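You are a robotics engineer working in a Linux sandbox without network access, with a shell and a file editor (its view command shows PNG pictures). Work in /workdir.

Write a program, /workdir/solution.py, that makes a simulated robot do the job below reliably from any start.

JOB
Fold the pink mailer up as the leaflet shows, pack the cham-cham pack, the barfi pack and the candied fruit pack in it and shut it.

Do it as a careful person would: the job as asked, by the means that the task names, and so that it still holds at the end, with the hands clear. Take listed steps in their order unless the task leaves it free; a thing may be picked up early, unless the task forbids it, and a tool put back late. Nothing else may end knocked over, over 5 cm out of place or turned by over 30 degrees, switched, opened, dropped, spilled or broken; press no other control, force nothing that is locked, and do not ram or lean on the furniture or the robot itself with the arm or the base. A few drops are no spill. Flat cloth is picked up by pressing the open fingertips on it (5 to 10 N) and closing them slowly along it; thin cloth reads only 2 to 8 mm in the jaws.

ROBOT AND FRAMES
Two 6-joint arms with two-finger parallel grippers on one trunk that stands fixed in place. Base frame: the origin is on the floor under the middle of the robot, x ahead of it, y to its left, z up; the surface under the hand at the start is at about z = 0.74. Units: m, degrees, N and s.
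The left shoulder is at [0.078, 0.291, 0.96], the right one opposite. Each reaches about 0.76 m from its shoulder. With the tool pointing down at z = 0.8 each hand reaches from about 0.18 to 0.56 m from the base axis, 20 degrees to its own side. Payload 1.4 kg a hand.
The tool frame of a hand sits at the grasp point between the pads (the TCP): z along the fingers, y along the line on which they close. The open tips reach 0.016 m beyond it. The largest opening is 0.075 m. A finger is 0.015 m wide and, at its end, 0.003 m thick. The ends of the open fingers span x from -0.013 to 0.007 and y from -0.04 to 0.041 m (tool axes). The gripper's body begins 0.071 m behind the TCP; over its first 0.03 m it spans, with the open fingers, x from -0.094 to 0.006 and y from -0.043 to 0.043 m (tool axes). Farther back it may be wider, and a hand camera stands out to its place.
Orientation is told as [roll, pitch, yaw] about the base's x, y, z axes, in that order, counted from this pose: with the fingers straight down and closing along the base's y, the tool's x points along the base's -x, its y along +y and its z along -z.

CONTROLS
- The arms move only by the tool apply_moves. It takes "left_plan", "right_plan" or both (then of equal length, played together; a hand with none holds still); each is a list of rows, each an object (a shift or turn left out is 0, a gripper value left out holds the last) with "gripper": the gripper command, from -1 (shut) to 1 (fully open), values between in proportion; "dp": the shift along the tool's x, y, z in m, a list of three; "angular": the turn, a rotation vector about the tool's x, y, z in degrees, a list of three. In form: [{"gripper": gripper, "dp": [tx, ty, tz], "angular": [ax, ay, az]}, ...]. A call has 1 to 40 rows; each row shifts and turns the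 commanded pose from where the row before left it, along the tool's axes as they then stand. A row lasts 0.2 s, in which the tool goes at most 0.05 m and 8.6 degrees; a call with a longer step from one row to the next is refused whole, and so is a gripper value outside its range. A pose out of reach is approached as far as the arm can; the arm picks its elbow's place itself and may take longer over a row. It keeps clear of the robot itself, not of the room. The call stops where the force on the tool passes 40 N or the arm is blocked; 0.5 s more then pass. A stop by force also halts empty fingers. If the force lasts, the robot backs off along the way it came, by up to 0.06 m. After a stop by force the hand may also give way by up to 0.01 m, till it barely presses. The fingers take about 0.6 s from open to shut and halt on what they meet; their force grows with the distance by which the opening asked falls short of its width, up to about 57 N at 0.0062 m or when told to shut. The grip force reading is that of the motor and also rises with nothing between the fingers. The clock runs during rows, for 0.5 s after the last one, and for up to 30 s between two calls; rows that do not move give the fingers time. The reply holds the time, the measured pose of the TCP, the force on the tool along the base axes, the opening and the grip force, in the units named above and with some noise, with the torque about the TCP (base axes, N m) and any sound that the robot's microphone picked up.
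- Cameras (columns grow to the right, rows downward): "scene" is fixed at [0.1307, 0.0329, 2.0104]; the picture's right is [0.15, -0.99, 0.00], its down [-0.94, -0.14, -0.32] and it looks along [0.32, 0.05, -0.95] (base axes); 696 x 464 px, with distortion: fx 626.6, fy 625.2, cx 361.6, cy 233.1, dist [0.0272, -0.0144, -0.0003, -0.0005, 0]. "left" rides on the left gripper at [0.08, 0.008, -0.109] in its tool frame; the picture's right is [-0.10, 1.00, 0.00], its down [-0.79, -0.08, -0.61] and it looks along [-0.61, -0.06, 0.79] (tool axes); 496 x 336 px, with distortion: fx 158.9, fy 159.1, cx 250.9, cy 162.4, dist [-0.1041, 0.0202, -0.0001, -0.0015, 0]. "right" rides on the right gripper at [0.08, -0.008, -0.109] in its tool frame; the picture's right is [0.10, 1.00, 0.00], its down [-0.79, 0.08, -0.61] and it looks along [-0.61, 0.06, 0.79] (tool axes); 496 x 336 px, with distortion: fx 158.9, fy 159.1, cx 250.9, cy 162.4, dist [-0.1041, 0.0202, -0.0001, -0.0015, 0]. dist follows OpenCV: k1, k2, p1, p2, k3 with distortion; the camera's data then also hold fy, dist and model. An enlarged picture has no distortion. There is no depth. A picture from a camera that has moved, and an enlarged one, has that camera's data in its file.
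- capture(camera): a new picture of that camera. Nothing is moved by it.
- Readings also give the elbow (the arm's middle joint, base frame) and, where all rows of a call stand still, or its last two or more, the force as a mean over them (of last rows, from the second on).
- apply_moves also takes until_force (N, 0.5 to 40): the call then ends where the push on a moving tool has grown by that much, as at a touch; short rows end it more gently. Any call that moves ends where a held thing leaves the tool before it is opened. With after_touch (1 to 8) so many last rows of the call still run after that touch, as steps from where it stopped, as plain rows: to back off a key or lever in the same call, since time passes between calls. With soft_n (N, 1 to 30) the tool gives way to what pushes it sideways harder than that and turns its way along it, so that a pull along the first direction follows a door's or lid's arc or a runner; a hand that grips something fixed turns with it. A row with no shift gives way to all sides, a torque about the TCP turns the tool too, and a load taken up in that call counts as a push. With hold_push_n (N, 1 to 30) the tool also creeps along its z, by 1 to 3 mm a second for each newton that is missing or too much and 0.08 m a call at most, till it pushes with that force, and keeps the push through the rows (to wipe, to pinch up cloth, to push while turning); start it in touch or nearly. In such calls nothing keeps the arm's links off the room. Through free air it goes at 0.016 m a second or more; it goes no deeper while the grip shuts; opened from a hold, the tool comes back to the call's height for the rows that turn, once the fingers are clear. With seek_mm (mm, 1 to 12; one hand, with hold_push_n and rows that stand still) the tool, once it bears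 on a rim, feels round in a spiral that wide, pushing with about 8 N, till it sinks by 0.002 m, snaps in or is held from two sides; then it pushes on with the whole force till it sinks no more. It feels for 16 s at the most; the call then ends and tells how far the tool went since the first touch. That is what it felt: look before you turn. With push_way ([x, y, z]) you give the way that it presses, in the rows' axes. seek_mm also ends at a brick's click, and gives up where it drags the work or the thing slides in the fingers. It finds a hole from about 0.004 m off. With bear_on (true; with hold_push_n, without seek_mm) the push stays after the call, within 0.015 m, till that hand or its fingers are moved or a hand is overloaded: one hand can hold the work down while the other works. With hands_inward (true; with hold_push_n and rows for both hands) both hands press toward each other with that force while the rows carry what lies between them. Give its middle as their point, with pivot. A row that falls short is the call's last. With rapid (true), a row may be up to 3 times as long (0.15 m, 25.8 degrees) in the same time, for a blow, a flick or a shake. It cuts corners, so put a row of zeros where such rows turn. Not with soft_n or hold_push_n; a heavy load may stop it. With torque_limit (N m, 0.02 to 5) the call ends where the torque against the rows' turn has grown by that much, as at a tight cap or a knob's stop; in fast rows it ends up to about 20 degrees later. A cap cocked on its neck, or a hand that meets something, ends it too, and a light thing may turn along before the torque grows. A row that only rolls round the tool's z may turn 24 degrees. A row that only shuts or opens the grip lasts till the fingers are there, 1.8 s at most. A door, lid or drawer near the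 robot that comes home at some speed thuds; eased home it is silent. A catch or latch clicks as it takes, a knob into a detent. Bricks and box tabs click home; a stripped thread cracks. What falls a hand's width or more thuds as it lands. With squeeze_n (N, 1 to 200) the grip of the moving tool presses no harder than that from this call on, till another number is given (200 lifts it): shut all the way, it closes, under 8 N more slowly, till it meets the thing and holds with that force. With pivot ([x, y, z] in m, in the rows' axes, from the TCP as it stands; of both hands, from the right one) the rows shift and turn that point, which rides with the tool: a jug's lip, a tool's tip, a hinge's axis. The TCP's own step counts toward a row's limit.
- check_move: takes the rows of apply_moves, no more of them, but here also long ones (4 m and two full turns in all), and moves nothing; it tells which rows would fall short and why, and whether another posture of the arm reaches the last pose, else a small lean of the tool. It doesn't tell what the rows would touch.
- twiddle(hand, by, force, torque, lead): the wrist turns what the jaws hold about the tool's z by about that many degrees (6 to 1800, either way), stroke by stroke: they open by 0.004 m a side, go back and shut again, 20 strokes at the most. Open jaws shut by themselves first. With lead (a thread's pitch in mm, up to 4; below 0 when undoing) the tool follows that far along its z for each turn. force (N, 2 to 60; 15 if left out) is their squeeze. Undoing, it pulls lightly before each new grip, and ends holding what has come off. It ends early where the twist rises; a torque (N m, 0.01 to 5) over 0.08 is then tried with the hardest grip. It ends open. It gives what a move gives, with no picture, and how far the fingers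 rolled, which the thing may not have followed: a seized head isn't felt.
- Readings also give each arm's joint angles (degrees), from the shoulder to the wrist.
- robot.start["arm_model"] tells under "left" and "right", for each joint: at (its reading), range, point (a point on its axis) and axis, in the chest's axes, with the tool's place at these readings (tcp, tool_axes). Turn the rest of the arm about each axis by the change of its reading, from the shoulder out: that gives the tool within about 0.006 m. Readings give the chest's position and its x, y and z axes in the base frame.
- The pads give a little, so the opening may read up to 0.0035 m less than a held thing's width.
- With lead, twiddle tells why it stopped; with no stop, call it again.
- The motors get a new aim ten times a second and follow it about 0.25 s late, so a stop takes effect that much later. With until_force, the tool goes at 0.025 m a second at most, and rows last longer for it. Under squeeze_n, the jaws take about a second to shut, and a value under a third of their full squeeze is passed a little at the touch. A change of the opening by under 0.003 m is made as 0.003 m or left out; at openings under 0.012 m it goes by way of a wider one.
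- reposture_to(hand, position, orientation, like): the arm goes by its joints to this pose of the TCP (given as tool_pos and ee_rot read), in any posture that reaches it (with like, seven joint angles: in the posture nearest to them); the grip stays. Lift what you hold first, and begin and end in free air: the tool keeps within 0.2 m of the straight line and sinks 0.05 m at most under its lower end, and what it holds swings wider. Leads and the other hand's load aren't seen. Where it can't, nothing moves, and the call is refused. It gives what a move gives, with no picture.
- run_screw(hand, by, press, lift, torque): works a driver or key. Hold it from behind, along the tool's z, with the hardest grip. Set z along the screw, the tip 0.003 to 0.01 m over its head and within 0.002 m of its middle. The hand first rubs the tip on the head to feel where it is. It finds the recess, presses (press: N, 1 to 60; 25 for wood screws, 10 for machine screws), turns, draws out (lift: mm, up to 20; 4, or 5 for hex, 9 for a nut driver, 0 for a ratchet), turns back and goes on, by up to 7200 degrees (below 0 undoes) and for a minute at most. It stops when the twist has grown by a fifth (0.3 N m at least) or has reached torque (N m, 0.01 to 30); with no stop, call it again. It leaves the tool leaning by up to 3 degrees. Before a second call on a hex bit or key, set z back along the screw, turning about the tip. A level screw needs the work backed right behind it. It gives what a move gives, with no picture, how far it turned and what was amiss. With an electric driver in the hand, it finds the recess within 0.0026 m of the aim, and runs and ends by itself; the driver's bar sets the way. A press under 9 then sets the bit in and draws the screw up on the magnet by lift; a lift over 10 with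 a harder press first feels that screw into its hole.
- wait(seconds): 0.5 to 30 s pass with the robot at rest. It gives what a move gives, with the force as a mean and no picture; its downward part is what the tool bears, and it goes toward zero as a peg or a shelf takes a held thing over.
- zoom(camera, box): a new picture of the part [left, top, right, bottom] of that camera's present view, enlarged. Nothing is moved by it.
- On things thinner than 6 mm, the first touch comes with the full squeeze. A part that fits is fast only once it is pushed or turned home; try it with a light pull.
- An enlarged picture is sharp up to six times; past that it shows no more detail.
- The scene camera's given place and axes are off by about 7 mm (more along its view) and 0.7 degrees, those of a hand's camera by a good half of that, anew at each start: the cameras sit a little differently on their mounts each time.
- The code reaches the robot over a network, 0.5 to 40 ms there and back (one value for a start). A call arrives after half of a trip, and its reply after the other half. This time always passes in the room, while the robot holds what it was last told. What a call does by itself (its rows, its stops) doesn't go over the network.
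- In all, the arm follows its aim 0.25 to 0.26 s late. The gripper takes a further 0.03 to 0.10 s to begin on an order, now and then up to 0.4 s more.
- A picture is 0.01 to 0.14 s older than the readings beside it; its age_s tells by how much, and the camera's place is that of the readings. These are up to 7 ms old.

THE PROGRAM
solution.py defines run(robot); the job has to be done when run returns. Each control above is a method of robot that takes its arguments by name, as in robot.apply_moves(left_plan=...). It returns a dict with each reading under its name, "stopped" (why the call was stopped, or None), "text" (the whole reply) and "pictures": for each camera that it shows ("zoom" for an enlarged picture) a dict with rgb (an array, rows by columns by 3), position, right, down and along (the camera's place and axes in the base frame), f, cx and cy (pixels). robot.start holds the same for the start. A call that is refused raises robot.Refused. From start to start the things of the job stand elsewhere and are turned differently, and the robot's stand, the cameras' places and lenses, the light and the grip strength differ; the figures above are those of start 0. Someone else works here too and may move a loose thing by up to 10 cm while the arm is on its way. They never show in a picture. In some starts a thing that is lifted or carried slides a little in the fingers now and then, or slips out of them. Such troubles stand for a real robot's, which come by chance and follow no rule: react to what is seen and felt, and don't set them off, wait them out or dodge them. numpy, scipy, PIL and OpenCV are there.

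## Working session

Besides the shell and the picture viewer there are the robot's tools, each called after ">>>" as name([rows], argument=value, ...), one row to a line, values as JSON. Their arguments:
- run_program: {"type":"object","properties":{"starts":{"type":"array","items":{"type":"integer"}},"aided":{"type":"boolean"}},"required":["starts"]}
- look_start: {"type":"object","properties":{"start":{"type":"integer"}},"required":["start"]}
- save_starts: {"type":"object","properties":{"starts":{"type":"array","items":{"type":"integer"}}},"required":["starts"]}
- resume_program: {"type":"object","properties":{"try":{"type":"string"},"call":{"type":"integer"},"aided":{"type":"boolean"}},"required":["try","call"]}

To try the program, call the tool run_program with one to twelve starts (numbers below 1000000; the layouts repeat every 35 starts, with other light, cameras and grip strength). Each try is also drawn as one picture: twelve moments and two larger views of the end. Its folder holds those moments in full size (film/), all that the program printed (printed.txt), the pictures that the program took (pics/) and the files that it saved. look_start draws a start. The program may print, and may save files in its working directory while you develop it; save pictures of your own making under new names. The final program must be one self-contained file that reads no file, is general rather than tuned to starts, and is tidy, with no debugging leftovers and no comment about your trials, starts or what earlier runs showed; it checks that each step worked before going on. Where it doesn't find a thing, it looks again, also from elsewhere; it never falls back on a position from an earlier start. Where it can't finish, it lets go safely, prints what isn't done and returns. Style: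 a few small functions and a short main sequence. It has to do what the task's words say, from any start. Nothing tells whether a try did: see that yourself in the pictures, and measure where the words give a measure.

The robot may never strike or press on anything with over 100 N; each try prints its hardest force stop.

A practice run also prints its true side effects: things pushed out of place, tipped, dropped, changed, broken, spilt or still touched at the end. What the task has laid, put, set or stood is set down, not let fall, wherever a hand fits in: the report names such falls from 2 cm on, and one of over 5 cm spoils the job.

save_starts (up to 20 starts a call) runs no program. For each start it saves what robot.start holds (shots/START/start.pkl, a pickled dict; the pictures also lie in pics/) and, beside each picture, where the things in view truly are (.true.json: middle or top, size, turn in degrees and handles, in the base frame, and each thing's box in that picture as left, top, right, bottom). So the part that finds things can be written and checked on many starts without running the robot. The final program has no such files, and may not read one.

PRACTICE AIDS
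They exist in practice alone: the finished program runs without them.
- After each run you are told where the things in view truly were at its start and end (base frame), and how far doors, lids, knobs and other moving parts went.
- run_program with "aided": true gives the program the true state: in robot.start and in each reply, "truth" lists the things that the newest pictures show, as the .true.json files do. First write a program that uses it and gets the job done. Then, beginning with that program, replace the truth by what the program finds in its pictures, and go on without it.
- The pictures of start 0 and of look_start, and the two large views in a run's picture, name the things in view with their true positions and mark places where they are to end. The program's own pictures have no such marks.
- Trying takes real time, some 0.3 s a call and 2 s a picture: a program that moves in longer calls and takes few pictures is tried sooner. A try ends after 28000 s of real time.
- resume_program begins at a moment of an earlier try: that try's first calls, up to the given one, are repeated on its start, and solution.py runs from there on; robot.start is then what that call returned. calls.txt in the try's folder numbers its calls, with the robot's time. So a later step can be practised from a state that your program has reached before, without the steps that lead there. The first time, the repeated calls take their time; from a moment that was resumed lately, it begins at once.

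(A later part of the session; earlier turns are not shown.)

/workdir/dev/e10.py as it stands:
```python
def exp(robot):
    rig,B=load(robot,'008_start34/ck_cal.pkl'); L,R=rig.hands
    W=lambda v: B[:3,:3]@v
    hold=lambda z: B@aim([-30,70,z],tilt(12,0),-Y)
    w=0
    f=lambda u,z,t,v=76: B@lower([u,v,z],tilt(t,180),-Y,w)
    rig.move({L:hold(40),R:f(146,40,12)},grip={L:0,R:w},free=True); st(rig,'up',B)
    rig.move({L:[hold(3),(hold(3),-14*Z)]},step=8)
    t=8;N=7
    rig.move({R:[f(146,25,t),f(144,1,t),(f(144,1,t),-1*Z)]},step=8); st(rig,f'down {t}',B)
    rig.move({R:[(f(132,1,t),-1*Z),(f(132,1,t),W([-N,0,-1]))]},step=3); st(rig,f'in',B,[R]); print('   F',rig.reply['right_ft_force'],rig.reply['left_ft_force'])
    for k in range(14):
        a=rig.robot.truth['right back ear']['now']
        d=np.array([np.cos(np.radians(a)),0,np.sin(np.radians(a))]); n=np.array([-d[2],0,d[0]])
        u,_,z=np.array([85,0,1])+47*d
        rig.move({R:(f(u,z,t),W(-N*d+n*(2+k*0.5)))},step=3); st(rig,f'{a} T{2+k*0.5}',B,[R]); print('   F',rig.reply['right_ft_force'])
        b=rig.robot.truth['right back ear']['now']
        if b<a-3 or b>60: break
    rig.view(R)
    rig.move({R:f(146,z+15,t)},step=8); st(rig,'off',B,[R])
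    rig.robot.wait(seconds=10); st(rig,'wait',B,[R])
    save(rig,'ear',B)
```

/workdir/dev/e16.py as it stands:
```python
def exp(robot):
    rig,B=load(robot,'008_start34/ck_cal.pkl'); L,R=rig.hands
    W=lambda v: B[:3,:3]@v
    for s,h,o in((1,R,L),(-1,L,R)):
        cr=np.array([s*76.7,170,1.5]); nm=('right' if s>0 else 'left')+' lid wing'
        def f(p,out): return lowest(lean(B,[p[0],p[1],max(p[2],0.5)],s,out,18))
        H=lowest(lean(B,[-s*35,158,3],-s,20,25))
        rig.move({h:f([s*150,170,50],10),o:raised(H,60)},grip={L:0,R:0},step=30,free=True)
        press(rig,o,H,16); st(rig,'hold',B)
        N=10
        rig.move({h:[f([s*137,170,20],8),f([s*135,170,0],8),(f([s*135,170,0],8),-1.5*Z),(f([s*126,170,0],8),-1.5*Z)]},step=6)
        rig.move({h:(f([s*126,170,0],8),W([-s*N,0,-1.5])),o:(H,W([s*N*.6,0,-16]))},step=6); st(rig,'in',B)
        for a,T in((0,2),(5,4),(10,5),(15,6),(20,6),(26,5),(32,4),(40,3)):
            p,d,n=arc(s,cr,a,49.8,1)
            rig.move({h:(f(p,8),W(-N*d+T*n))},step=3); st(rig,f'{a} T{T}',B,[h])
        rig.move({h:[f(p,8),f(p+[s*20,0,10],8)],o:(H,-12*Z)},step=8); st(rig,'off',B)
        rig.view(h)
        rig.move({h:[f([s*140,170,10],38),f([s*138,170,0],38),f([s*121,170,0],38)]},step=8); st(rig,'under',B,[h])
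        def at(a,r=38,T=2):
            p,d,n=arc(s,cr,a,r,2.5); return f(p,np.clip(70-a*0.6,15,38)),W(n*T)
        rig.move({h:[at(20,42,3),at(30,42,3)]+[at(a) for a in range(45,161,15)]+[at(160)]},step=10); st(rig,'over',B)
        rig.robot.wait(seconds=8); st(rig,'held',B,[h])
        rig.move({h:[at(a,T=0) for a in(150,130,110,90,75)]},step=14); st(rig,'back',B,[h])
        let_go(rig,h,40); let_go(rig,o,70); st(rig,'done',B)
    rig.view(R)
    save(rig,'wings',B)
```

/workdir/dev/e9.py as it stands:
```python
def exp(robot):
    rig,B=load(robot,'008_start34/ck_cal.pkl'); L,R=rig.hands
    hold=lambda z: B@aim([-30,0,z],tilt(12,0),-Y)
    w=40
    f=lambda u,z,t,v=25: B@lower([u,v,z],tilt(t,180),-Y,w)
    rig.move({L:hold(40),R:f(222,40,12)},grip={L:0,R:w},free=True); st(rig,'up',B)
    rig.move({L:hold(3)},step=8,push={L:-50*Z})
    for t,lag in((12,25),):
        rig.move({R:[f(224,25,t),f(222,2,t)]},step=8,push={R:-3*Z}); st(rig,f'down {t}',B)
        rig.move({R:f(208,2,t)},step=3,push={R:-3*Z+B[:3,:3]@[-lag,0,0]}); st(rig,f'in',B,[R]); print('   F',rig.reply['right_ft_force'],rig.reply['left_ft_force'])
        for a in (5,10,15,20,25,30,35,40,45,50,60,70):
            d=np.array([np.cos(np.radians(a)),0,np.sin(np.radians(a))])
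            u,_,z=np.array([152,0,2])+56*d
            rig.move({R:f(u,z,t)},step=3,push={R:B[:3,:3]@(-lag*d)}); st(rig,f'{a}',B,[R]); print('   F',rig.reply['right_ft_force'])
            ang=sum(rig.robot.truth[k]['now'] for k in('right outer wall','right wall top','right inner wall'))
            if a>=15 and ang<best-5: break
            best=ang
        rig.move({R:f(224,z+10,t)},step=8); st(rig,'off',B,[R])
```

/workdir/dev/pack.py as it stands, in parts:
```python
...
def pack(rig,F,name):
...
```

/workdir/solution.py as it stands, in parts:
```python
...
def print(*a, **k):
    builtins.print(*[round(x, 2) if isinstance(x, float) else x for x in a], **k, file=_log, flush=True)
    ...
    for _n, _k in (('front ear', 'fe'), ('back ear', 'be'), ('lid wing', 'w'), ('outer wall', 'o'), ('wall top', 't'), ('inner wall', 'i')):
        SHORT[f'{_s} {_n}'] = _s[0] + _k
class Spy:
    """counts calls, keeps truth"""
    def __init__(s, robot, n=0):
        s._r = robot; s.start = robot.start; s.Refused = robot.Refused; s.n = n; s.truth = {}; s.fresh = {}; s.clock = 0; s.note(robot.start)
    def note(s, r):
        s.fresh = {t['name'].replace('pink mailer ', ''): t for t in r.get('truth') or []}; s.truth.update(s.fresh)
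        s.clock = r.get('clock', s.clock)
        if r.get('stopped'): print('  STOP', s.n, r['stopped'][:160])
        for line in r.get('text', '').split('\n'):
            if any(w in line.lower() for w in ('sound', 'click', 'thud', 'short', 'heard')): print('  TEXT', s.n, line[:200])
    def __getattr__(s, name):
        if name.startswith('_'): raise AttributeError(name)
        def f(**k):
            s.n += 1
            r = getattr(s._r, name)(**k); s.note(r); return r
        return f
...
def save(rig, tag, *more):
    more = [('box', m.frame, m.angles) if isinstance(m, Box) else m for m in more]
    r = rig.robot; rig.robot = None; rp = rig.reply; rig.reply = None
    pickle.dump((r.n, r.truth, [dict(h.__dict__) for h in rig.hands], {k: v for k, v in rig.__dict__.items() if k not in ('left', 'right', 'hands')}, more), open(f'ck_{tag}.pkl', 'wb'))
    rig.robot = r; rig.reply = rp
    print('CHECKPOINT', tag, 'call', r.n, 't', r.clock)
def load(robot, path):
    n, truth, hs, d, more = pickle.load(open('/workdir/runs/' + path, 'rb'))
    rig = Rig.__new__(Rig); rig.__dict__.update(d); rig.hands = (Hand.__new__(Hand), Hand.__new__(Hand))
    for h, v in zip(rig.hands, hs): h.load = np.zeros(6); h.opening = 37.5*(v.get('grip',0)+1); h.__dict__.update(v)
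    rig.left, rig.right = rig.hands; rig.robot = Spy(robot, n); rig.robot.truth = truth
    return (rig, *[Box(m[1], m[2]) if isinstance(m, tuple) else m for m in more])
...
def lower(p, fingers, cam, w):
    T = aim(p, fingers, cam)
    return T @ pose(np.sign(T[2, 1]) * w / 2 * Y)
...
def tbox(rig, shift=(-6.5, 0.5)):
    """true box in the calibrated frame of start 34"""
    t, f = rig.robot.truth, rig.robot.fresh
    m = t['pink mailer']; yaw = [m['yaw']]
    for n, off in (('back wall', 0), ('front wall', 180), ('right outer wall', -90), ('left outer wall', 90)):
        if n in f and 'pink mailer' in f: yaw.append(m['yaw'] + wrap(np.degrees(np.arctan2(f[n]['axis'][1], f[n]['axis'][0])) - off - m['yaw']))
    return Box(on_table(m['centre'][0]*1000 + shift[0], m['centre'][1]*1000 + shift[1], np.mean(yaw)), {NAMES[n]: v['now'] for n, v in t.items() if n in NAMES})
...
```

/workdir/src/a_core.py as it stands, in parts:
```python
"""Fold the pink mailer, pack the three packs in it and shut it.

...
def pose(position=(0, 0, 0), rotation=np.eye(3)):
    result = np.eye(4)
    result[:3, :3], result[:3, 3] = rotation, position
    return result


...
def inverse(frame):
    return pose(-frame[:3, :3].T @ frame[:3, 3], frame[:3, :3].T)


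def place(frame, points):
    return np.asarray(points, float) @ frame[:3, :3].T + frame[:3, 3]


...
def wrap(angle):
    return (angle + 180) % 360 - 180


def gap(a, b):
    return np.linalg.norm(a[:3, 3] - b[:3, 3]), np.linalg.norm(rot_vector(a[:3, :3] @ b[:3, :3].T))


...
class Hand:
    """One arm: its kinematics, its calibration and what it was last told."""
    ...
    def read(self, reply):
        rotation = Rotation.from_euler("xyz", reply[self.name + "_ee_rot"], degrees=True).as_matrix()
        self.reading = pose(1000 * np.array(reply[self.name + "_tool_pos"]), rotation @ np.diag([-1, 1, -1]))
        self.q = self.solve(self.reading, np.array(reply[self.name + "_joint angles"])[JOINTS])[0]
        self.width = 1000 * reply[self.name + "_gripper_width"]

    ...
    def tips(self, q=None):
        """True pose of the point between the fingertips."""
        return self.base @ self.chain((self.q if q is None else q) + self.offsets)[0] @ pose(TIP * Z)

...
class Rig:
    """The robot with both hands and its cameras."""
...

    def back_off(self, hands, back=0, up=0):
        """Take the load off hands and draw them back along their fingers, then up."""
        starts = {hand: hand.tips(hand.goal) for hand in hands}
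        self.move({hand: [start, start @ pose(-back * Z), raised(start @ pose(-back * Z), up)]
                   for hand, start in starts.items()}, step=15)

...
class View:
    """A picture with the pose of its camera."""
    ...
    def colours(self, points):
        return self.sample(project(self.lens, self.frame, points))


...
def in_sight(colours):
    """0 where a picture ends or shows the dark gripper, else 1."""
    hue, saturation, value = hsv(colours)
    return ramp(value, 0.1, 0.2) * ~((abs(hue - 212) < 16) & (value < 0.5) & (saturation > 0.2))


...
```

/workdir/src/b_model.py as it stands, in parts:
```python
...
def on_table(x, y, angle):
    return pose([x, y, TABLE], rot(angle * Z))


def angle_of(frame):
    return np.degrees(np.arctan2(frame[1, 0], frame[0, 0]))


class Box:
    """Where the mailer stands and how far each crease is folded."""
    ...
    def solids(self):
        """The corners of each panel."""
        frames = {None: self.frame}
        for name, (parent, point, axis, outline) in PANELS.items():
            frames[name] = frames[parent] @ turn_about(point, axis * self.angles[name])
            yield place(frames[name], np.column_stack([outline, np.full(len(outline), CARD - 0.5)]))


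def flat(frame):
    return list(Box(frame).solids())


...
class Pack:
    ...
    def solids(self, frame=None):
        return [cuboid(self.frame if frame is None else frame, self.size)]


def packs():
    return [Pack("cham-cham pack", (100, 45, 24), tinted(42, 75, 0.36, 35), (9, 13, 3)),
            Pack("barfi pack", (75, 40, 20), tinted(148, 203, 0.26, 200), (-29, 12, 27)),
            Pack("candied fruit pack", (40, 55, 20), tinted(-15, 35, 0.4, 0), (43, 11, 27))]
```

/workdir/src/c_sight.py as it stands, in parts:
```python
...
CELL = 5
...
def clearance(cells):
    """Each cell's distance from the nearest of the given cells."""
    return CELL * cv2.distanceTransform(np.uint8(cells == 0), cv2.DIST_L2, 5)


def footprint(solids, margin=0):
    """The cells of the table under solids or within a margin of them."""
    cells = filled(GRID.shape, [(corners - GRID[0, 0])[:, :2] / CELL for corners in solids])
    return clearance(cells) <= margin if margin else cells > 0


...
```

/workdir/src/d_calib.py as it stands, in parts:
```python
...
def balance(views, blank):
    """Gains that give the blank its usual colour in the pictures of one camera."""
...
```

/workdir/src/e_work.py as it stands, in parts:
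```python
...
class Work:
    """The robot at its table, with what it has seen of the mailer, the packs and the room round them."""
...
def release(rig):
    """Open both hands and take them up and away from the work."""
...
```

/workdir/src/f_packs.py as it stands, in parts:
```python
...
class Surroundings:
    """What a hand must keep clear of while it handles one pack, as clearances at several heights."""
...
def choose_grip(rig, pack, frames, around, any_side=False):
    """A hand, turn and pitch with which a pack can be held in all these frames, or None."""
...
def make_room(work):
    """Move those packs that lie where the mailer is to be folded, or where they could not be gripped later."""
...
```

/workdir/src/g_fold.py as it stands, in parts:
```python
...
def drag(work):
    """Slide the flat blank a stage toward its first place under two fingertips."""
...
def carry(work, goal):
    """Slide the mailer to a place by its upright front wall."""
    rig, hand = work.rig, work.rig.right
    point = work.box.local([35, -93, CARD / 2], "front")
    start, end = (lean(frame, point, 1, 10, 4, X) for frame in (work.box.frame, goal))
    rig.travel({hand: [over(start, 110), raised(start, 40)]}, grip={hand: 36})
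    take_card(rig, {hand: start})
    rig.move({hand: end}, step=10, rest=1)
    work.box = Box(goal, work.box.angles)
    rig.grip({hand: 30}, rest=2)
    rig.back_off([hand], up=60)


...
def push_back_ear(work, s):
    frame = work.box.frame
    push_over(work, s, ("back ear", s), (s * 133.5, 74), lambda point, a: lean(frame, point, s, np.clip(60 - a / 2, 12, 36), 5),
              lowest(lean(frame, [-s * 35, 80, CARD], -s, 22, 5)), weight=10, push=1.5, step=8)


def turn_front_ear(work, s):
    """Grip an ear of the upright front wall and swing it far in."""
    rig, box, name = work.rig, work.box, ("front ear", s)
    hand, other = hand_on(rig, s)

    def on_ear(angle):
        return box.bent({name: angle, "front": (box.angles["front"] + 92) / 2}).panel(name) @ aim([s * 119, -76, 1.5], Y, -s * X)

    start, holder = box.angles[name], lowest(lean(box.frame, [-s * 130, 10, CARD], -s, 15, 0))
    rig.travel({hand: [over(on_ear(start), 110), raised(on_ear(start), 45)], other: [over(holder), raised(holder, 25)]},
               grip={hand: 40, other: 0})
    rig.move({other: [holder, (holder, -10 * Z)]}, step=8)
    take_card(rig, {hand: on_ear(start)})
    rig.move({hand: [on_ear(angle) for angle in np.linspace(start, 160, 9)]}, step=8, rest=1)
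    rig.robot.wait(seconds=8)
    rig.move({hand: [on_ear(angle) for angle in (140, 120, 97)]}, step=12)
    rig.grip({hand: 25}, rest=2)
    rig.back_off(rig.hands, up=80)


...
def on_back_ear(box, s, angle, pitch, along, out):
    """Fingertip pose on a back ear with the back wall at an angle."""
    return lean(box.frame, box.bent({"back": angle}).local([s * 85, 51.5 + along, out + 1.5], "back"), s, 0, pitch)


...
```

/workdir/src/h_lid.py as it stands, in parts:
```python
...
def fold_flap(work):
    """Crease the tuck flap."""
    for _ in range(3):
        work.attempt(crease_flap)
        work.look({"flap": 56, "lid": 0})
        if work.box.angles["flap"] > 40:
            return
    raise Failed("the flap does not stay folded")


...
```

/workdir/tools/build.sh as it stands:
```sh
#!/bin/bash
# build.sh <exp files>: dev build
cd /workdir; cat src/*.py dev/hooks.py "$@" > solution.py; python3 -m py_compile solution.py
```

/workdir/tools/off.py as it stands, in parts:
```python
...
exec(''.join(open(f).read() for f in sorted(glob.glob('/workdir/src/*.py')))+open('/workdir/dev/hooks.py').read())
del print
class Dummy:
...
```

```bash
cd /workdir; cp dev/hooks.py old/hooks_ctx7.py; cat > dev/hooks.py <<'E'


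# ---- dev hooks
import pickle, json, time, os, builtins, traceback, sys
np.set_printoptions(precision=1, suppress=True, linewidth=200)
_log = open('log.txt', 'w') if 'NOLOG' not in globals() else None
def log(*a, **k):
    builtins.print(*[round(float(x), 2) if isinstance(x, (float, np.floating)) else x for x in a], **k, file=_log, flush=True)
SHORT = {'front wall': 'F', 'back wall': 'B', 'lid': 'L', 'tuck flap': 'T'}
NAMES = {'front wall': 'front', 'back wall': 'back', 'lid': 'lid', 'tuck flap': 'flap'}
for _s, _k in (('left', -1), ('right', 1)):
    for _n, _m, _c in (('front ear', 'front ear', 'fe'), ('back ear', 'back ear', 'be'), ('lid wing', 'wing', 'w'), ('outer wall', 'outer', 'o'), ('wall top', 'top', 't'), ('inner wall', 'inner', 'i')):
        NAMES[f'{_s} {_n}'] = (_m, _k); SHORT[f'{_s} {_n}'] = _s[0] + _c
KEY = {NAMES[n]: SHORT[n] for n in NAMES}
class G: work = None; spy = None; shift = np.eye(4); looks = 0; first = {}
class Spy:
    """counts calls, keeps truth"""
    def __init__(s, robot, n=0):
        s._r = robot; s.start = robot.start; s.Refused = robot.Refused; s.n = n; s.truth = {}; s.fresh = {}; s.clock = 0; s.force = {}; s.note(robot.start); G.spy = s
    def note(s, r):
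        if r.get('truth'): s.fresh = {t['name'].replace('pink mailer ', ''): t for t in r['truth']}; s.truth.update(s.fresh)
        s.clock = r.get('clock', s.clock)
        for h in ('left', 'right'): s.force[h] = np.array(r.get(h + '_ft_force', s.force.get(h, np.zeros(3))))
        if r.get('stopped'): log('  STOP', s.n, r['stopped'][:200])
        for line in r.get('text', '').split('\n'):
            if any(w in line.lower() for w in ('sound', 'click', 'thud', 'short', 'heard')): log('  TEXT', s.n, line[:260])
    def __getattr__(s, name):
        if name.startswith('_'): raise AttributeError(name)
        def f(**k):
            try: r = getattr(s._r, name)(**k)
            except s.Refused as e:
                log('  REFUSED', s.n, str(e)[:300]); raise
            s.n += 1; s.note(r); return r
        return f
def true_frame(t): return on_table(t['centre'][0]*1000, t['centre'][1]*1000, t['yaw'])
def tbox(t=None, f=None):
    t, f = t or G.spy.truth, f or t or G.spy.fresh
    if 'pink mailer' not in t: return None
    m = t['pink mailer']; yaw = [m['yaw']]
    for n, off in (('back wall', 0), ('front wall', 180), ('right outer wall', -90), ('left outer wall', 90)):
        if n in f and 'pink mailer' in f: yaw.append(m['yaw'] + wrap(np.degrees(np.arctan2(f[n]['axis'][1], f[n]['axis'][0])) - off - m['yaw']))
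    return Box(G.shift @ on_table(m['centre'][0]*1000, m['centre'][1]*1000, np.mean(yaw)), {NAMES[n]: v['now'] for n, v in t.items() if n in NAMES})
def diff(a, b, m=360): e = inverse(b) @ a; return np.r_[e[:2, 3], (angle_of(e) + m/2) % m - m/2]
def xy(f): return f'[{f[0,3]:.0f} {f[1,3]:.0f} y{angle_of(f):.0f}]'
def angs(b): return ' '.join(f'{KEY[n]}{a:.0f}' for n, a in b.angles.items() if n in KEY and abs(a) > 0.6)
def tr():
    b = tbox()
    if b is None: return ''
    m = G.spy.truth['pink mailer']
    return f"{xy(b.frame)}{'' if m['tilt'] == 0 else ' t%d' % m['tilt']} " + angs(b)
def tpacks():
    b = tbox(); out = ''
    for n, t in G.spy.truth.items():
        if 'pack' in n:
            p = place(G.shift, np.array(t['centre']) * 1000); l = place(inverse(b.frame), p)
            out += f" {n[:4]}" + (f"in{l.round()}y{wrap(t['yaw'] - angle_of(b.frame)):.0f}" if abs(l[0]) < 90 and abs(l[1]) < 60 else f"{p.round()}y{t['yaw']:.0f}") + (f"t{t['tilt']}" if t['tilt'] else '')
    return out
def caller():
    f = sys._getframe(2)
    while f.f_code.co_name in ('travel', 'grip', 'back_off', 'both', '<genexpr>', '<dictcomp>', '_move'): f = f.f_back
    return f'{f.f_code.co_name}:{f.f_lineno}'
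_move0 = Rig.move
def _move(rig, plans, *a, **k):
    try: return _move0(rig, plans, *a, **k)
    finally:
        if G.work is not None:
            out = f'#{G.spy.n} t{G.spy.clock:.0f} {caller()} '; box = (tbox() or G.work.box).frame
            for h in plans:
                p = h.tips()[:3, 3]; e = p - h.tips(h.goal)[:3, 3]
                out += f'{h.name[0]}{place(inverse(box), p).round().astype(int).tolist()} e{(e @ box[:3, :3]).round().astype(int).tolist()} r{gap(h.tips(), h.tips(h.goal))[1]:.0f} w{h.width:.1f} '.replace(',', '')
            log(out + '| ' + tr())
Rig.move = _move
def pack_view(v):
    return v.lens, cv2.imencode('.jpg', v.rgb, [1, 96, cv2.IMWRITE_JPEG_SAMPLING_FACTOR, cv2.IMWRITE_JPEG_SAMPLING_FACTOR_444])[1], v.name, v.q, v.frame, v.gain
def unpack_view(lens, jpg, name, q, frame, gain):
    v = View(dict(lens, rgb=cv2.imdecode(jpg, 1)), name, q); v.frame, v.gain = frame, gain; return v
_view0 = View.__init__
def _view(v, picture, *a):
    _view0(v, picture, *a); v.rgb = np.ascontiguousarray(np.asarray(picture['rgb'])[..., :3]).astype(np.uint8)
View.__init__ = _view
def dump(kind, views, **more):
    if _log is None: return
    pickle.dump(dict(views=[pack_view(v) for v in views], truth=G.spy.truth, fresh=G.spy.fresh, shift=G.shift, **more), open(f'{kind}_{G.spy.n:03d}.pkl', 'wb'))
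def undump(path):
    d = pickle.load(open(path, 'rb')); d['views'] = [unpack_view(*v) for v in d['views']]; return d
_fit0 = fit_box
def fit_box(views, box, names=(), *a, **k):
    t0 = time.process_time(); found, agreed = _fit0(views, box, names, *a, **k)
    if _log:
        b = tbox(); dump('look', views, frame=box.frame, angles=box.angles, names=names)
        log(f'LOOK #{G.spy.n} agreed {agreed:.2f} {xy(found.frame)} moved', diff(found.frame, box.frame), *(['err', diff(found.frame, b.frame)] if b else []),
            *[f'{KEY[n]}{found.angles[n]:.0f}' + (f'/{b.angles[n]:.0f}' if b else '') for n in names], f'cpu{time.process_time() - t0:.1f}', tpacks() if b else '')
    return found, agreed
_fitp0 = fit_pack
def fit_pack(views, pack, frame, *a, **k):
    found, agreed = _fitp0(views, pack, frame, *a, **k)
    if _log:
        t = G.spy.truth.get(pack.name)
        if len(views) < 10: dump('pack', views, frame=frame, name=pack.name)
        log(f'PACK #{G.spy.n} {pack.name[:5]} agreed {agreed:.2f} {xy(found)}', *(['err', diff(found, G.shift @ true_frame(t), 90)] if t else []))
    return found, agreed
_attempt0 = Work.attempt
def _attempt(work, action, *a, **k):
    def logged(*a):
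        try: return action(*a)
        except Exception as e: log('FAILED', action.__name__, type(e).__name__, str(e)[:200]); raise
    log('TRY', action.__name__, *[x.name if hasattr(x, 'name') else xy(x) if getattr(x, 'shape', 0) == (4, 4) else x for x in a[:2]])
    return _attempt0(work, logged, *a, **k)
Work.attempt = _attempt
_cal0 = calibrate
def calibrate(rig):
    blank, views = _cal0(rig)
    if _log:
        if 'pink mailer' in G.spy.truth: G.shift = np.eye(4); G.shift = blank @ inverse(tbox().frame)
        log('CAL', xy(blank), 'shift', diff(G.shift @ on_table(400, 0, 0), on_table(400, 0, 0)), 't', G.spy.clock, [h.offsets for h in rig.hands])
    return blank, views
def save(work, tag):
    rig = work.rig
    d = {k: v for k, v in work.__dict__.items() if k not in ('rig', 'box', 'loose', 'views', 'packed')}
    pk = lambda ps: [{k: v for k, v in p.__dict__.items() if k != 'colour'} for p in ps]
    pickle.dump(dict(n=G.spy.n, truth=G.spy.truth, shift=G.shift, hands=[h.__dict__ for h in rig.hands], rig={k: v for k, v in rig.__dict__.items() if k not in ('left', 'right', 'hands', 'robot')},
                     work=d, box=(work.box.frame, work.box.angles), loose=pk(work.loose), views=[pack_view(v) for v in work.views]), open(f'ck_{tag}.pkl', 'wb'))
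    log('CHECKPOINT', tag, 'call', G.spy.n, 't', G.spy.clock, f'cpu{time.process_time():.0f}')
def load_rig(robot, d):
    rig = Rig.__new__(Rig); rig.__dict__.update(d['rig']); rig.hands = (Hand.__new__(Hand), Hand.__new__(Hand))
    for h, v in zip(rig.hands, d['hands']): h.__dict__.update(v)
    rig.left, rig.right = rig.hands; rig.robot = Spy(robot, d['n']); rig.robot.truth = dict(d['truth'], **rig.robot.truth); G.shift = d['shift']
    return rig
def load(robot, path):
    d = pickle.load(open('/workdir/runs/' + path, 'rb'))
    work = Work.__new__(Work); work.__dict__.update(d['work']); work.rig = load_rig(robot, d); work.box = Box(*d['box']); work.views = [unpack_view(*v) for v in d['views']]
    work.loose = []
    for p in packs():
        for v in d['loose']:
            if v['name'] == p.name: p.frame = v['frame']; work.loose.append(p)
    G.work = work
    return work
def sites(work): return f'edge {work.edge} front {xy(work.front_site)} ear {xy(work.ear_site)} tray {xy(work.tray_site)} turn {work.turning_centre[:2].round()}'
RESUME, UNTIL = None, None
def run(robot):
    t0 = time.time(); names = [s.__name__ for s in STEPS]; steps = list(STEPS); rig = None
    try:
        if RESUME:
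            work = load(robot, f'{RESUME[0]}/ck_{RESUME[1]}.pkl'); steps = steps[names.index(RESUME[1]):]; rig = work.rig
        else:
            rig = Rig(Spy(robot)); G.work = work = Work(rig)
        log('SITES', sites(work))
        for step in steps:
            save(work, step.__name__)
            if step.__name__ == UNTIL: break
            step(work)
        log('END', G.spy.clock, tr(), tpacks() if tbox() else '')
    except (Failed, robot.Refused) as e:
        log('GIVEN UP', G.spy.n, e, '|', ' > '.join(f'{f.name}:{f.lineno}' for f in traceback.extract_tb(e.__traceback__))); release(rig); print('given up:', e)
    except Exception: log(traceback.format_exc()); print('crash')
    log('real', time.time() - t0, 'cpu', time.process_time())
E
cat > tools/sv.py <<'E'
exec(open('/workdir/tools/off.py').read())
S=(0,1,7,9,10,14,15,19,27,28,29,31)
def survey_data(s):
    d=pickle.load(open(f'/workdir/runs/062_start{s}/survey.pkl','rb')); V=[]
    for l,rgb,f,n,q in d['views']:
        v=View(dict(l,rgb=rgb),n or 'scene',q); v.frame=f; V.append(v)
    d['views']=V; m=d['truth']['pink mailer']
    g={n:balance([v for v in V[:19] if v.name==n],d['B']) for n in('scene','left','right')}
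    for v in V: v.gain=g[v.name]
    d['shift']=d['B']@inverse(on_table(m['centre'][0]*1000,m['centre'][1]*1000,m['yaw']))
    d['packs']={n:d['shift']@on_table(t['centre'][0]*1000,t['centre'][1]*1000,t['yaw']) for n,t in d['truth'].items() if 'pack' in n}
    return d
def survey_work(s):
    global calibrate
    d=survey_data(s); n,truth,hs,r,more=pickle.load(open(f'/workdir/runs/062_start{s}/ck_cal.pkl','rb'))
    rig=load_rig(Dummy(),dict(rig=r,hands=hs,n=n,truth=truth,shift=d['shift']))
    calibrate=lambda rig:(d['B'],d['views'][:19])
    return Work(rig),d
E
sed -i 's/^del print$//; s#^def offline.*#def offline(path): return load(Dummy(),path)#' tools/off.py
tools/build.sh && cat > tools/t3.py <<'E'
exec(open('/workdir/tools/sv.py').read())
for s in S:
    t0=time.time(); w,d=survey_work(s)
    print(s,xy(w.box.frame),sites(w),[diff(p.frame,d['packs'][p.name],90).round().tolist() for p in w.loose],f'{time.time()-t0:.1f}s')
E
python3 tools/t3.py
```

```text
0 [465 50 y37] edge 285.0 front [420 0 y-65] ear [385 0 y-90] tray [385 30 y-90] turn [461.  19.] [[-1.0, -3.0, 1.0], [-3.0, 3.0, -0.0], [-1.0, 1.0, -2.0]] 1.2s
1 [419 38 y130] edge 185.0 front [385 0 y-65] ear [375 0 y-90] tray [385 0 y-90] turn [416.  19.] [[3.0, -1.0, 0.0], [-1.0, -4.0, -2.0], [-1.0, 0.0, -1.0]] 1.2s
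7 [305 -180 y-62] edge 190.0 front [325 0 y-65] ear [330 0 y-90] tray [385 0 y-90] turn [356.  19.] [[-1.0, -0.0, -0.0], [5.0, -1.0, -1.0], [1.0, -0.0, 0.0]] 1.2s
9 [300 15 y-95] edge 175.0 front [370 0 y-65] ear [335 0 y-90] tray [385 0 y-90] turn [381.  19.] [[2.0, -1.0, 0.0], [3.0, 4.0, 0.0], [1.0, 3.0, -2.0]] 1.2s
10 [361 66 y-30] edge 225.0 front [420 0 y-65] ear [385 0 y-90] tray [385 30 y-90] turn [461.  19.] [[-3.0, 2.0, -0.0], [4.0, 1.0, 0.0], [1.0, -1.0, 0.0]] 1.2s
14 [357 -27 y-119] edge 240.0 front [410 0 y-65] ear [385 0 y-90] tray [385 0 y-90] turn [451.  19.] [[3.0, -4.0, 0.0], [-5.0, 1.0, -3.0], [2.0, -2.0, 2.0]] 1.2s
15 [329 32 y-91] edge 185.0 front [345 0 y-65] ear [350 0 y-90] tray [385 0 y-90] turn [386.  19.] [[-4.0, 5.0, 2.0], [0.0, 2.0, 1.0], [-1.0, 1.0, -0.0]] 1.2s
19 [479 56 y-90] edge 335.0 front [420 0 y-65] ear [410 0 y-90] tray [405 0 y-90] turn [461.  19.] [[-1.0, -3.0, 2.0], [-2.0, -2.0, 2.0], [1.0, -0.0, 0.0]] 1.2s
27 [514 24 y70] edge 330.0 front [420 0 y-65] ear [410 0 y-90] tray [400 0 y-90] turn [461.  19.] [[1.0, -1.0, 1.0], [1.0, 3.0, 1.0], [-2.0, -1.0, -0.0]] 1.0s
28 [341 122 y-89] edge 245.0 front [420 20 y-65] ear [385 20 y-90] tray [385 80 y-90] turn [461.  39.] [[-3.0, -1.0, 1.0], [-3.0, -4.0, -1.0], [-2.0, -2.0, 0.0]] 0.9s
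29 [465 43 y55] edge 335.0 front [420 0 y-65] ear [410 0 y-90] tray [405 25 y-90] turn [461.  19.] [[-3.0, -1.0, 1.0], [-7.0, -3.0, 5.0], [-0.0, 0.0, 1.0]] 1.0s
31 [442 145 y-82] edge 285.0 front [420 40 y-65] ear [385 40 y-90] tray [385 95 y-90] turn [461.  59.] [[-2.0, 1.0, 0.0], [1.0, 5.0, -1.0], [-0.0, -1.0, 1.0]] 1.0s
```

```bash
cd /workdir; cat > tools/t4.py <<'E'
exec(open('/workdir/tools/sv.py').read())
import sys
def att(work,action,*a):
    if action is set_aside: print('   aside',a[0].name[:5],xy(a[0].frame),'->',xy(a[1])); work.moves.append((a[0].frame,a[1])); a[0].frame=a[1]
    elif action is pull:
        p,h,path=a; new=pose(path[-1][:3,3]-path[0][:3,3])@p.frame; print('   pull',p.name[:5],h.name,xy(p.frame),'->',xy(new),'tilt',np.degrees(np.arccos(-path[0][2,2])).round()); work.moves.append((p.frame,new)); p.frame=new
    return True
Work.attempt=att
ims=[]
for s in S:
    w,d=survey_work(s); w.moves=[]
    rgb=np.zeros(GRID.shape); n=np.zeros(GRID.shape[:2])+.01
    for v in w.views: c=v.colours(GRID); k=in_sight(c); rgb+=c*k[...,None]; n+=k
    im=cv2.resize(np.uint8(np.clip(rgb/n[...,None],0,255)),None,fx=3,fy=3)
    o=cv2.resize(np.uint8(w.others),None,fx=3,fy=3,interpolation=cv2.INTER_NEAREST)>0; im[o]=im[o]//2
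    px=lambda p:np.int32((p-GRID[0,0])[...,:2]/CELL*3+1)
    def draw(solids,c):
        m=cv2.resize(np.uint8(footprint(solids)),None,fx=3,fy=3,interpolation=cv2.INTER_NEAREST); cv2.drawContours(im,cv2.findContours(m,0,1)[0],-1,c,1)
    print(s,xy(w.box.frame)); t0=time.time(); make_room(w); print(f'   {time.time()-t0:.1f}s')
    for p in w.loose:
        c=choose_grip(w.rig,p,[p.frame],Surroundings(w,p,Box(w.tray_site,TRAY))); print('   later',p.name[:5],c and (c[0].name,*c[1:]),end='')
        draw(p.solids(),(255,0,0))
    print()
    draw(flat(w.front_site),(0,0,255)); draw(flat(w.ear_site),(0,160,0))
    for a,b in w.moves: cv2.arrowedLine(im,px(a[:3,3]),px(b[:3,3]),(0,0,0),2)
    # drags
    def slide(rig,paths,force): print('   drag',[(h.name[0],p[0][:2,3].round().tolist(),p[-1][:2,3].round().tolist(),np.degrees(np.arccos(-p[0][2,2])).round()) for h,p in paths.items()])
    for k in range(6):
        if max(gap(w.box.frame,w.front_site))<5: break
        try: drag(w)
        except Failed as e: print('   FAILED',e); break
    im=np.ascontiguousarray(im.transpose(1,0,2)[::-1,::-1,::-1]); cv2.putText(im,str(s),(10,40),0,1.2,(0,0,255),3); ims.append(im)
cv2.imwrite('/workdir/view/a.jpg',cv2.resize(np.vstack([np.hstack(ims[i:i+3]) for i in range(0,12,3)]),None,fx=.8,fy=.8,interpolation=cv2.INTER_AREA))
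E
time python3 tools/t4.py 2>&1 | sed 's/np.float64//g'
```

```text
<string>:542: RuntimeWarning: overflow encountered in multiply
0 [465 50 y37]
   pull candi left [713 18 y4] -> [600 -47 y4] tilt 54.0
   aside candi [600 -47 y4] -> [685 -155 y4]
   aside cham- [558 -168 y94] -> [580 -230 y34]
   3.9s
   later cham- ('right', 180, 12)   later barfi ('left', 0, 12)   later candi ('right', 180, 40)
   drag [('l', [424.0, 140.0], [498.0, 68.0], (14.0)), ('r', [503.0, -21.0], [419.0, -94.0], (14.0))]
   drag [('l', [419.0, 68.0], [476.0, 86.0], (14.0)), ('r', [498.0, -94.0], [397.0, -76.0], (14.0))]
1 [419 38 y130]
   aside cham- [427 -273 y155] -> [430 -290 y-175]
   aside candi [475 -185 y73] -> [520 -245 y103]
   0.4s
   later cham- ('right', 0, 12)   later barfi ('left', 180, 12)   later candi ('right', 180, 12)
   drag [('l', [458.0, 109.0], [376.0, 131.0], (14.0)), ('r', [373.0, -49.0], [461.0, -27.0], (14.0))]
   drag [('l', [461.0, 131.0], [351.0, 115.0], (14.0)), ('r', [376.0, -27.0], [436.0, -44.0], (14.0))]
   drag [('l', [436.0, 115.0], [349.0, 84.0], (14.0)), ('r', [351.0, -44.0], [434.0, -74.0], (14.0))]
   drag [('l', [392.0, 95.0], [402.0, 95.0], (14.0)), ('r', [392.0, -85.0], [402.0, -85.0], (14.0))]
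7 [305 -180 y-62]
   aside barfi [353 216 y76] -> [340 280 y16]
   0.4s
   later cham- None   later barfi ('left', 180, 12)   later candi ('right', 0, 12)
   drag [('l', [319.0, -85.0], [344.0, 95.0], (14.0)), ('r', [324.0, -264.0], [339.0, -84.0], (14.0))]
9 [300 15 y-95]
   aside cham- [335 -262 y74] -> [310 -275 y-16]
   0.6s
   later cham- ('right', 180, 12)   later barfi ('left', 0, 12)   later candi ('right', 180, 12)
   drag [('l', [341.0, 100.0], [333.0, 92.0], (14.0)), ('r', [294.0, -73.0], [381.0, -82.0], (14.0))]
   drag [('l', [357.0, 95.0], [387.0, 95.0], (14.0)), ('r', [357.0, -85.0], [387.0, -85.0], (14.0))]
10 [361 66 y-30]
   aside cham- [636 -104 y4] -> [670 -170 y34]
   aside candi [410 -182 y4] -> [415 -260 y94]
   1.4s
   later cham- ('right', 180, 40)   later barfi ('left', 180, 12)   later candi ('right', 180, 12)
   drag [('l', [345.0, 162.0], [465.0, 90.0], (14.0)), ('r', [401.0, -8.0], [409.0, -80.0], (14.0))]
14 [357 -27 y-119]
   aside barfi [520 125 y80] -> [565 250 y140]
   0.7s
   later cham- ('right', 180, 12)   later barfi ('left', 0, 12)   later candi ('right', 0, 12)
   drag [('l', [416.0, 47.0], [385.0, 85.0], (14.0)), ('r', [332.0, -112.0], [469.0, -75.0], (14.0))]
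15 [329 32 y-91]
   pull cham- right [279 -363 y0] -> [254 -320 y0] tilt 14.0
   aside barfi [475 186 y170] -> [490 235 y170]
   0.3s
   later cham- ('right', 180, 12)   later barfi ('left', 0, 12)   later candi ('right', 0, 12)
   drag [('l', [368.0, 120.0], [341.0, 92.0], (14.0)), ('r', [327.0, -55.0], [382.0, -82.0], (14.0))]
19 [479 56 y-90]
   aside candi [655 -146 y108] -> [625 -155 y138]
   7.1s
   later cham- ('right', 180, 12)   later barfi ('left', 180, 22)   later candi ('right', 0, 40)
   drag [('l', [517.0, 144.0], [417.0, 92.0], (14.0)), ('r', [477.0, -31.0], [457.0, -82.0], (14.0))]
27 [514 24 y70]
   pull candi right [725 -213 y112] -> [675 -213 y112] tilt 44.0
   aside candi [675 -213 y112] -> [655 -215 y142]
   aside barfi [429 267 y34] -> [400 295 y4]
   5.8s
   later cham- ('right', 180, 12)   later barfi ('left', 180, 22)   later candi ('right', 0, 40)
   drag [('l', [474.0, 111.0], [516.0, 72.0], (14.0)), ('r', [544.0, -54.0], [445.0, -93.0], (14.0))]
   drag [('l', [445.0, 72.0], [491.0, 71.0], (14.0)), ('r', [516.0, -93.0], [420.0, -95.0], (14.0))]
   drag [('l', [420.0, 71.0], [472.0, 88.0], (14.0)), ('r', [491.0, -95.0], [401.0, -78.0], (14.0))]
28 [341 122 y-89]
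   pull barfi left [310 390 y34] -> [359 377 y34] tilt 14.0
   aside cham- [288 -136 y108] -> [475 -260 y18]
   aside candi [479 -171 y55] -> [565 -200 y86]
   1.5s
   later cham- ('right', 180, 12)   later barfi ('left', 180, 12)   later candi ('right', 180, 12)
   drag [('l', [378.0, 209.0], [418.0, 113.0], (14.0)), ('r', [340.0, 34.0], [456.0, -63.0], (14.0))]
29 [465 43 y55]
   pull cham- right [667 -224 y120] -> [600 -242 y120] tilt 34.0
   aside candi [496 -206 y127] -> [505 -260 y97]
   4.2s
   later cham- ('right', 0, 32)   later barfi ('left', 180, 12)   later candi ('right', 0, 32)
   drag [('l', [430.0, 134.0], [507.0, 71.0], (14.0)), ('r', [493.0, -35.0], [444.0, -97.0], (14.0))]
   drag [('l', [444.0, 71.0], [484.0, 73.0], (14.0)), ('r', [507.0, -97.0], [421.0, -95.0], (14.0))]
   drag [('l', [421.0, 73.0], [468.0, 89.0], (14.0)), ('r', [484.0, -95.0], [405.0, -79.0], (14.0))]
31 [442 145 y-82]
   aside cham- [403 -168 y147] -> [535 -215 y177]
   aside candi [615 -21 y154] -> [625 -110 y154]
   5.8s
   later cham- ('right', 0, 12)   later barfi None   later candi ('right', 0, 40)
   drag [('l', [473.0, 235.0], [423.0, 134.0], (14.0)), ('r', [445.0, 58.0], [451.0, -44.0], (14.0))]
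real	0m48.243s
user	0m47.377s
sys	0m0.272s
```

View /workdir/view/a.jpg

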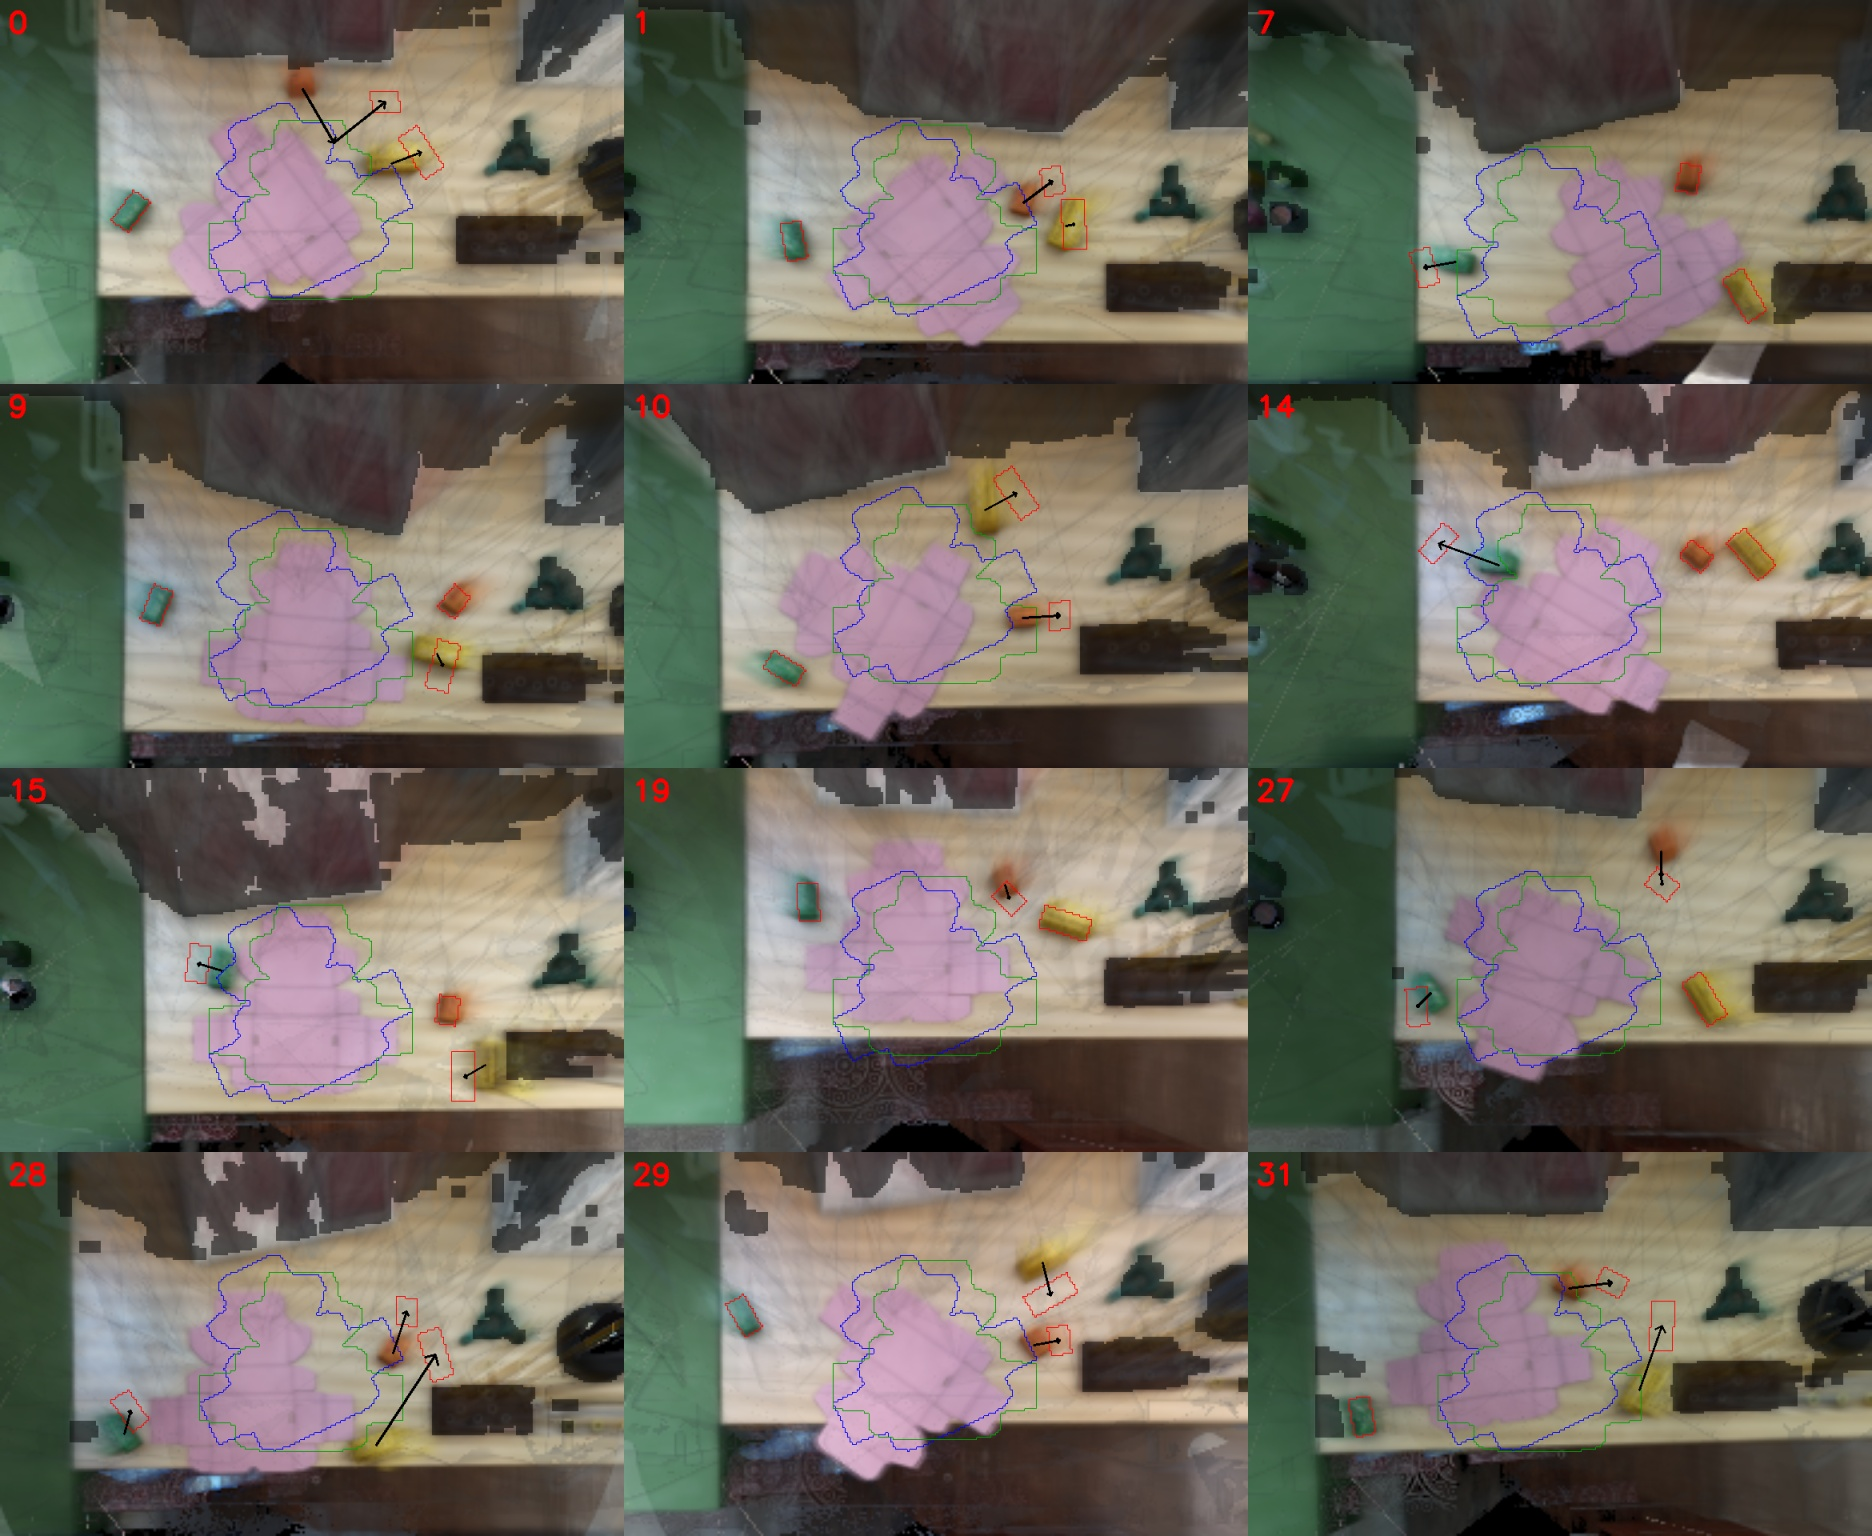

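```bash
cd /workdir; python3 - <<'E'
p='src/c_sight.py'; s=open(p).read()
s=s.replace("return CELL * cv2.distanceTransform(np.uint8(cells == 0), cv2.DIST_L2, 5)","return CELL * np.minimum(cv2.distanceTransform(np.uint8(cells == 0), cv2.DIST_L2, 5), 999)")
open(p,'w').write(s)
E
tools/build.sh
```

```text
(no output)
```

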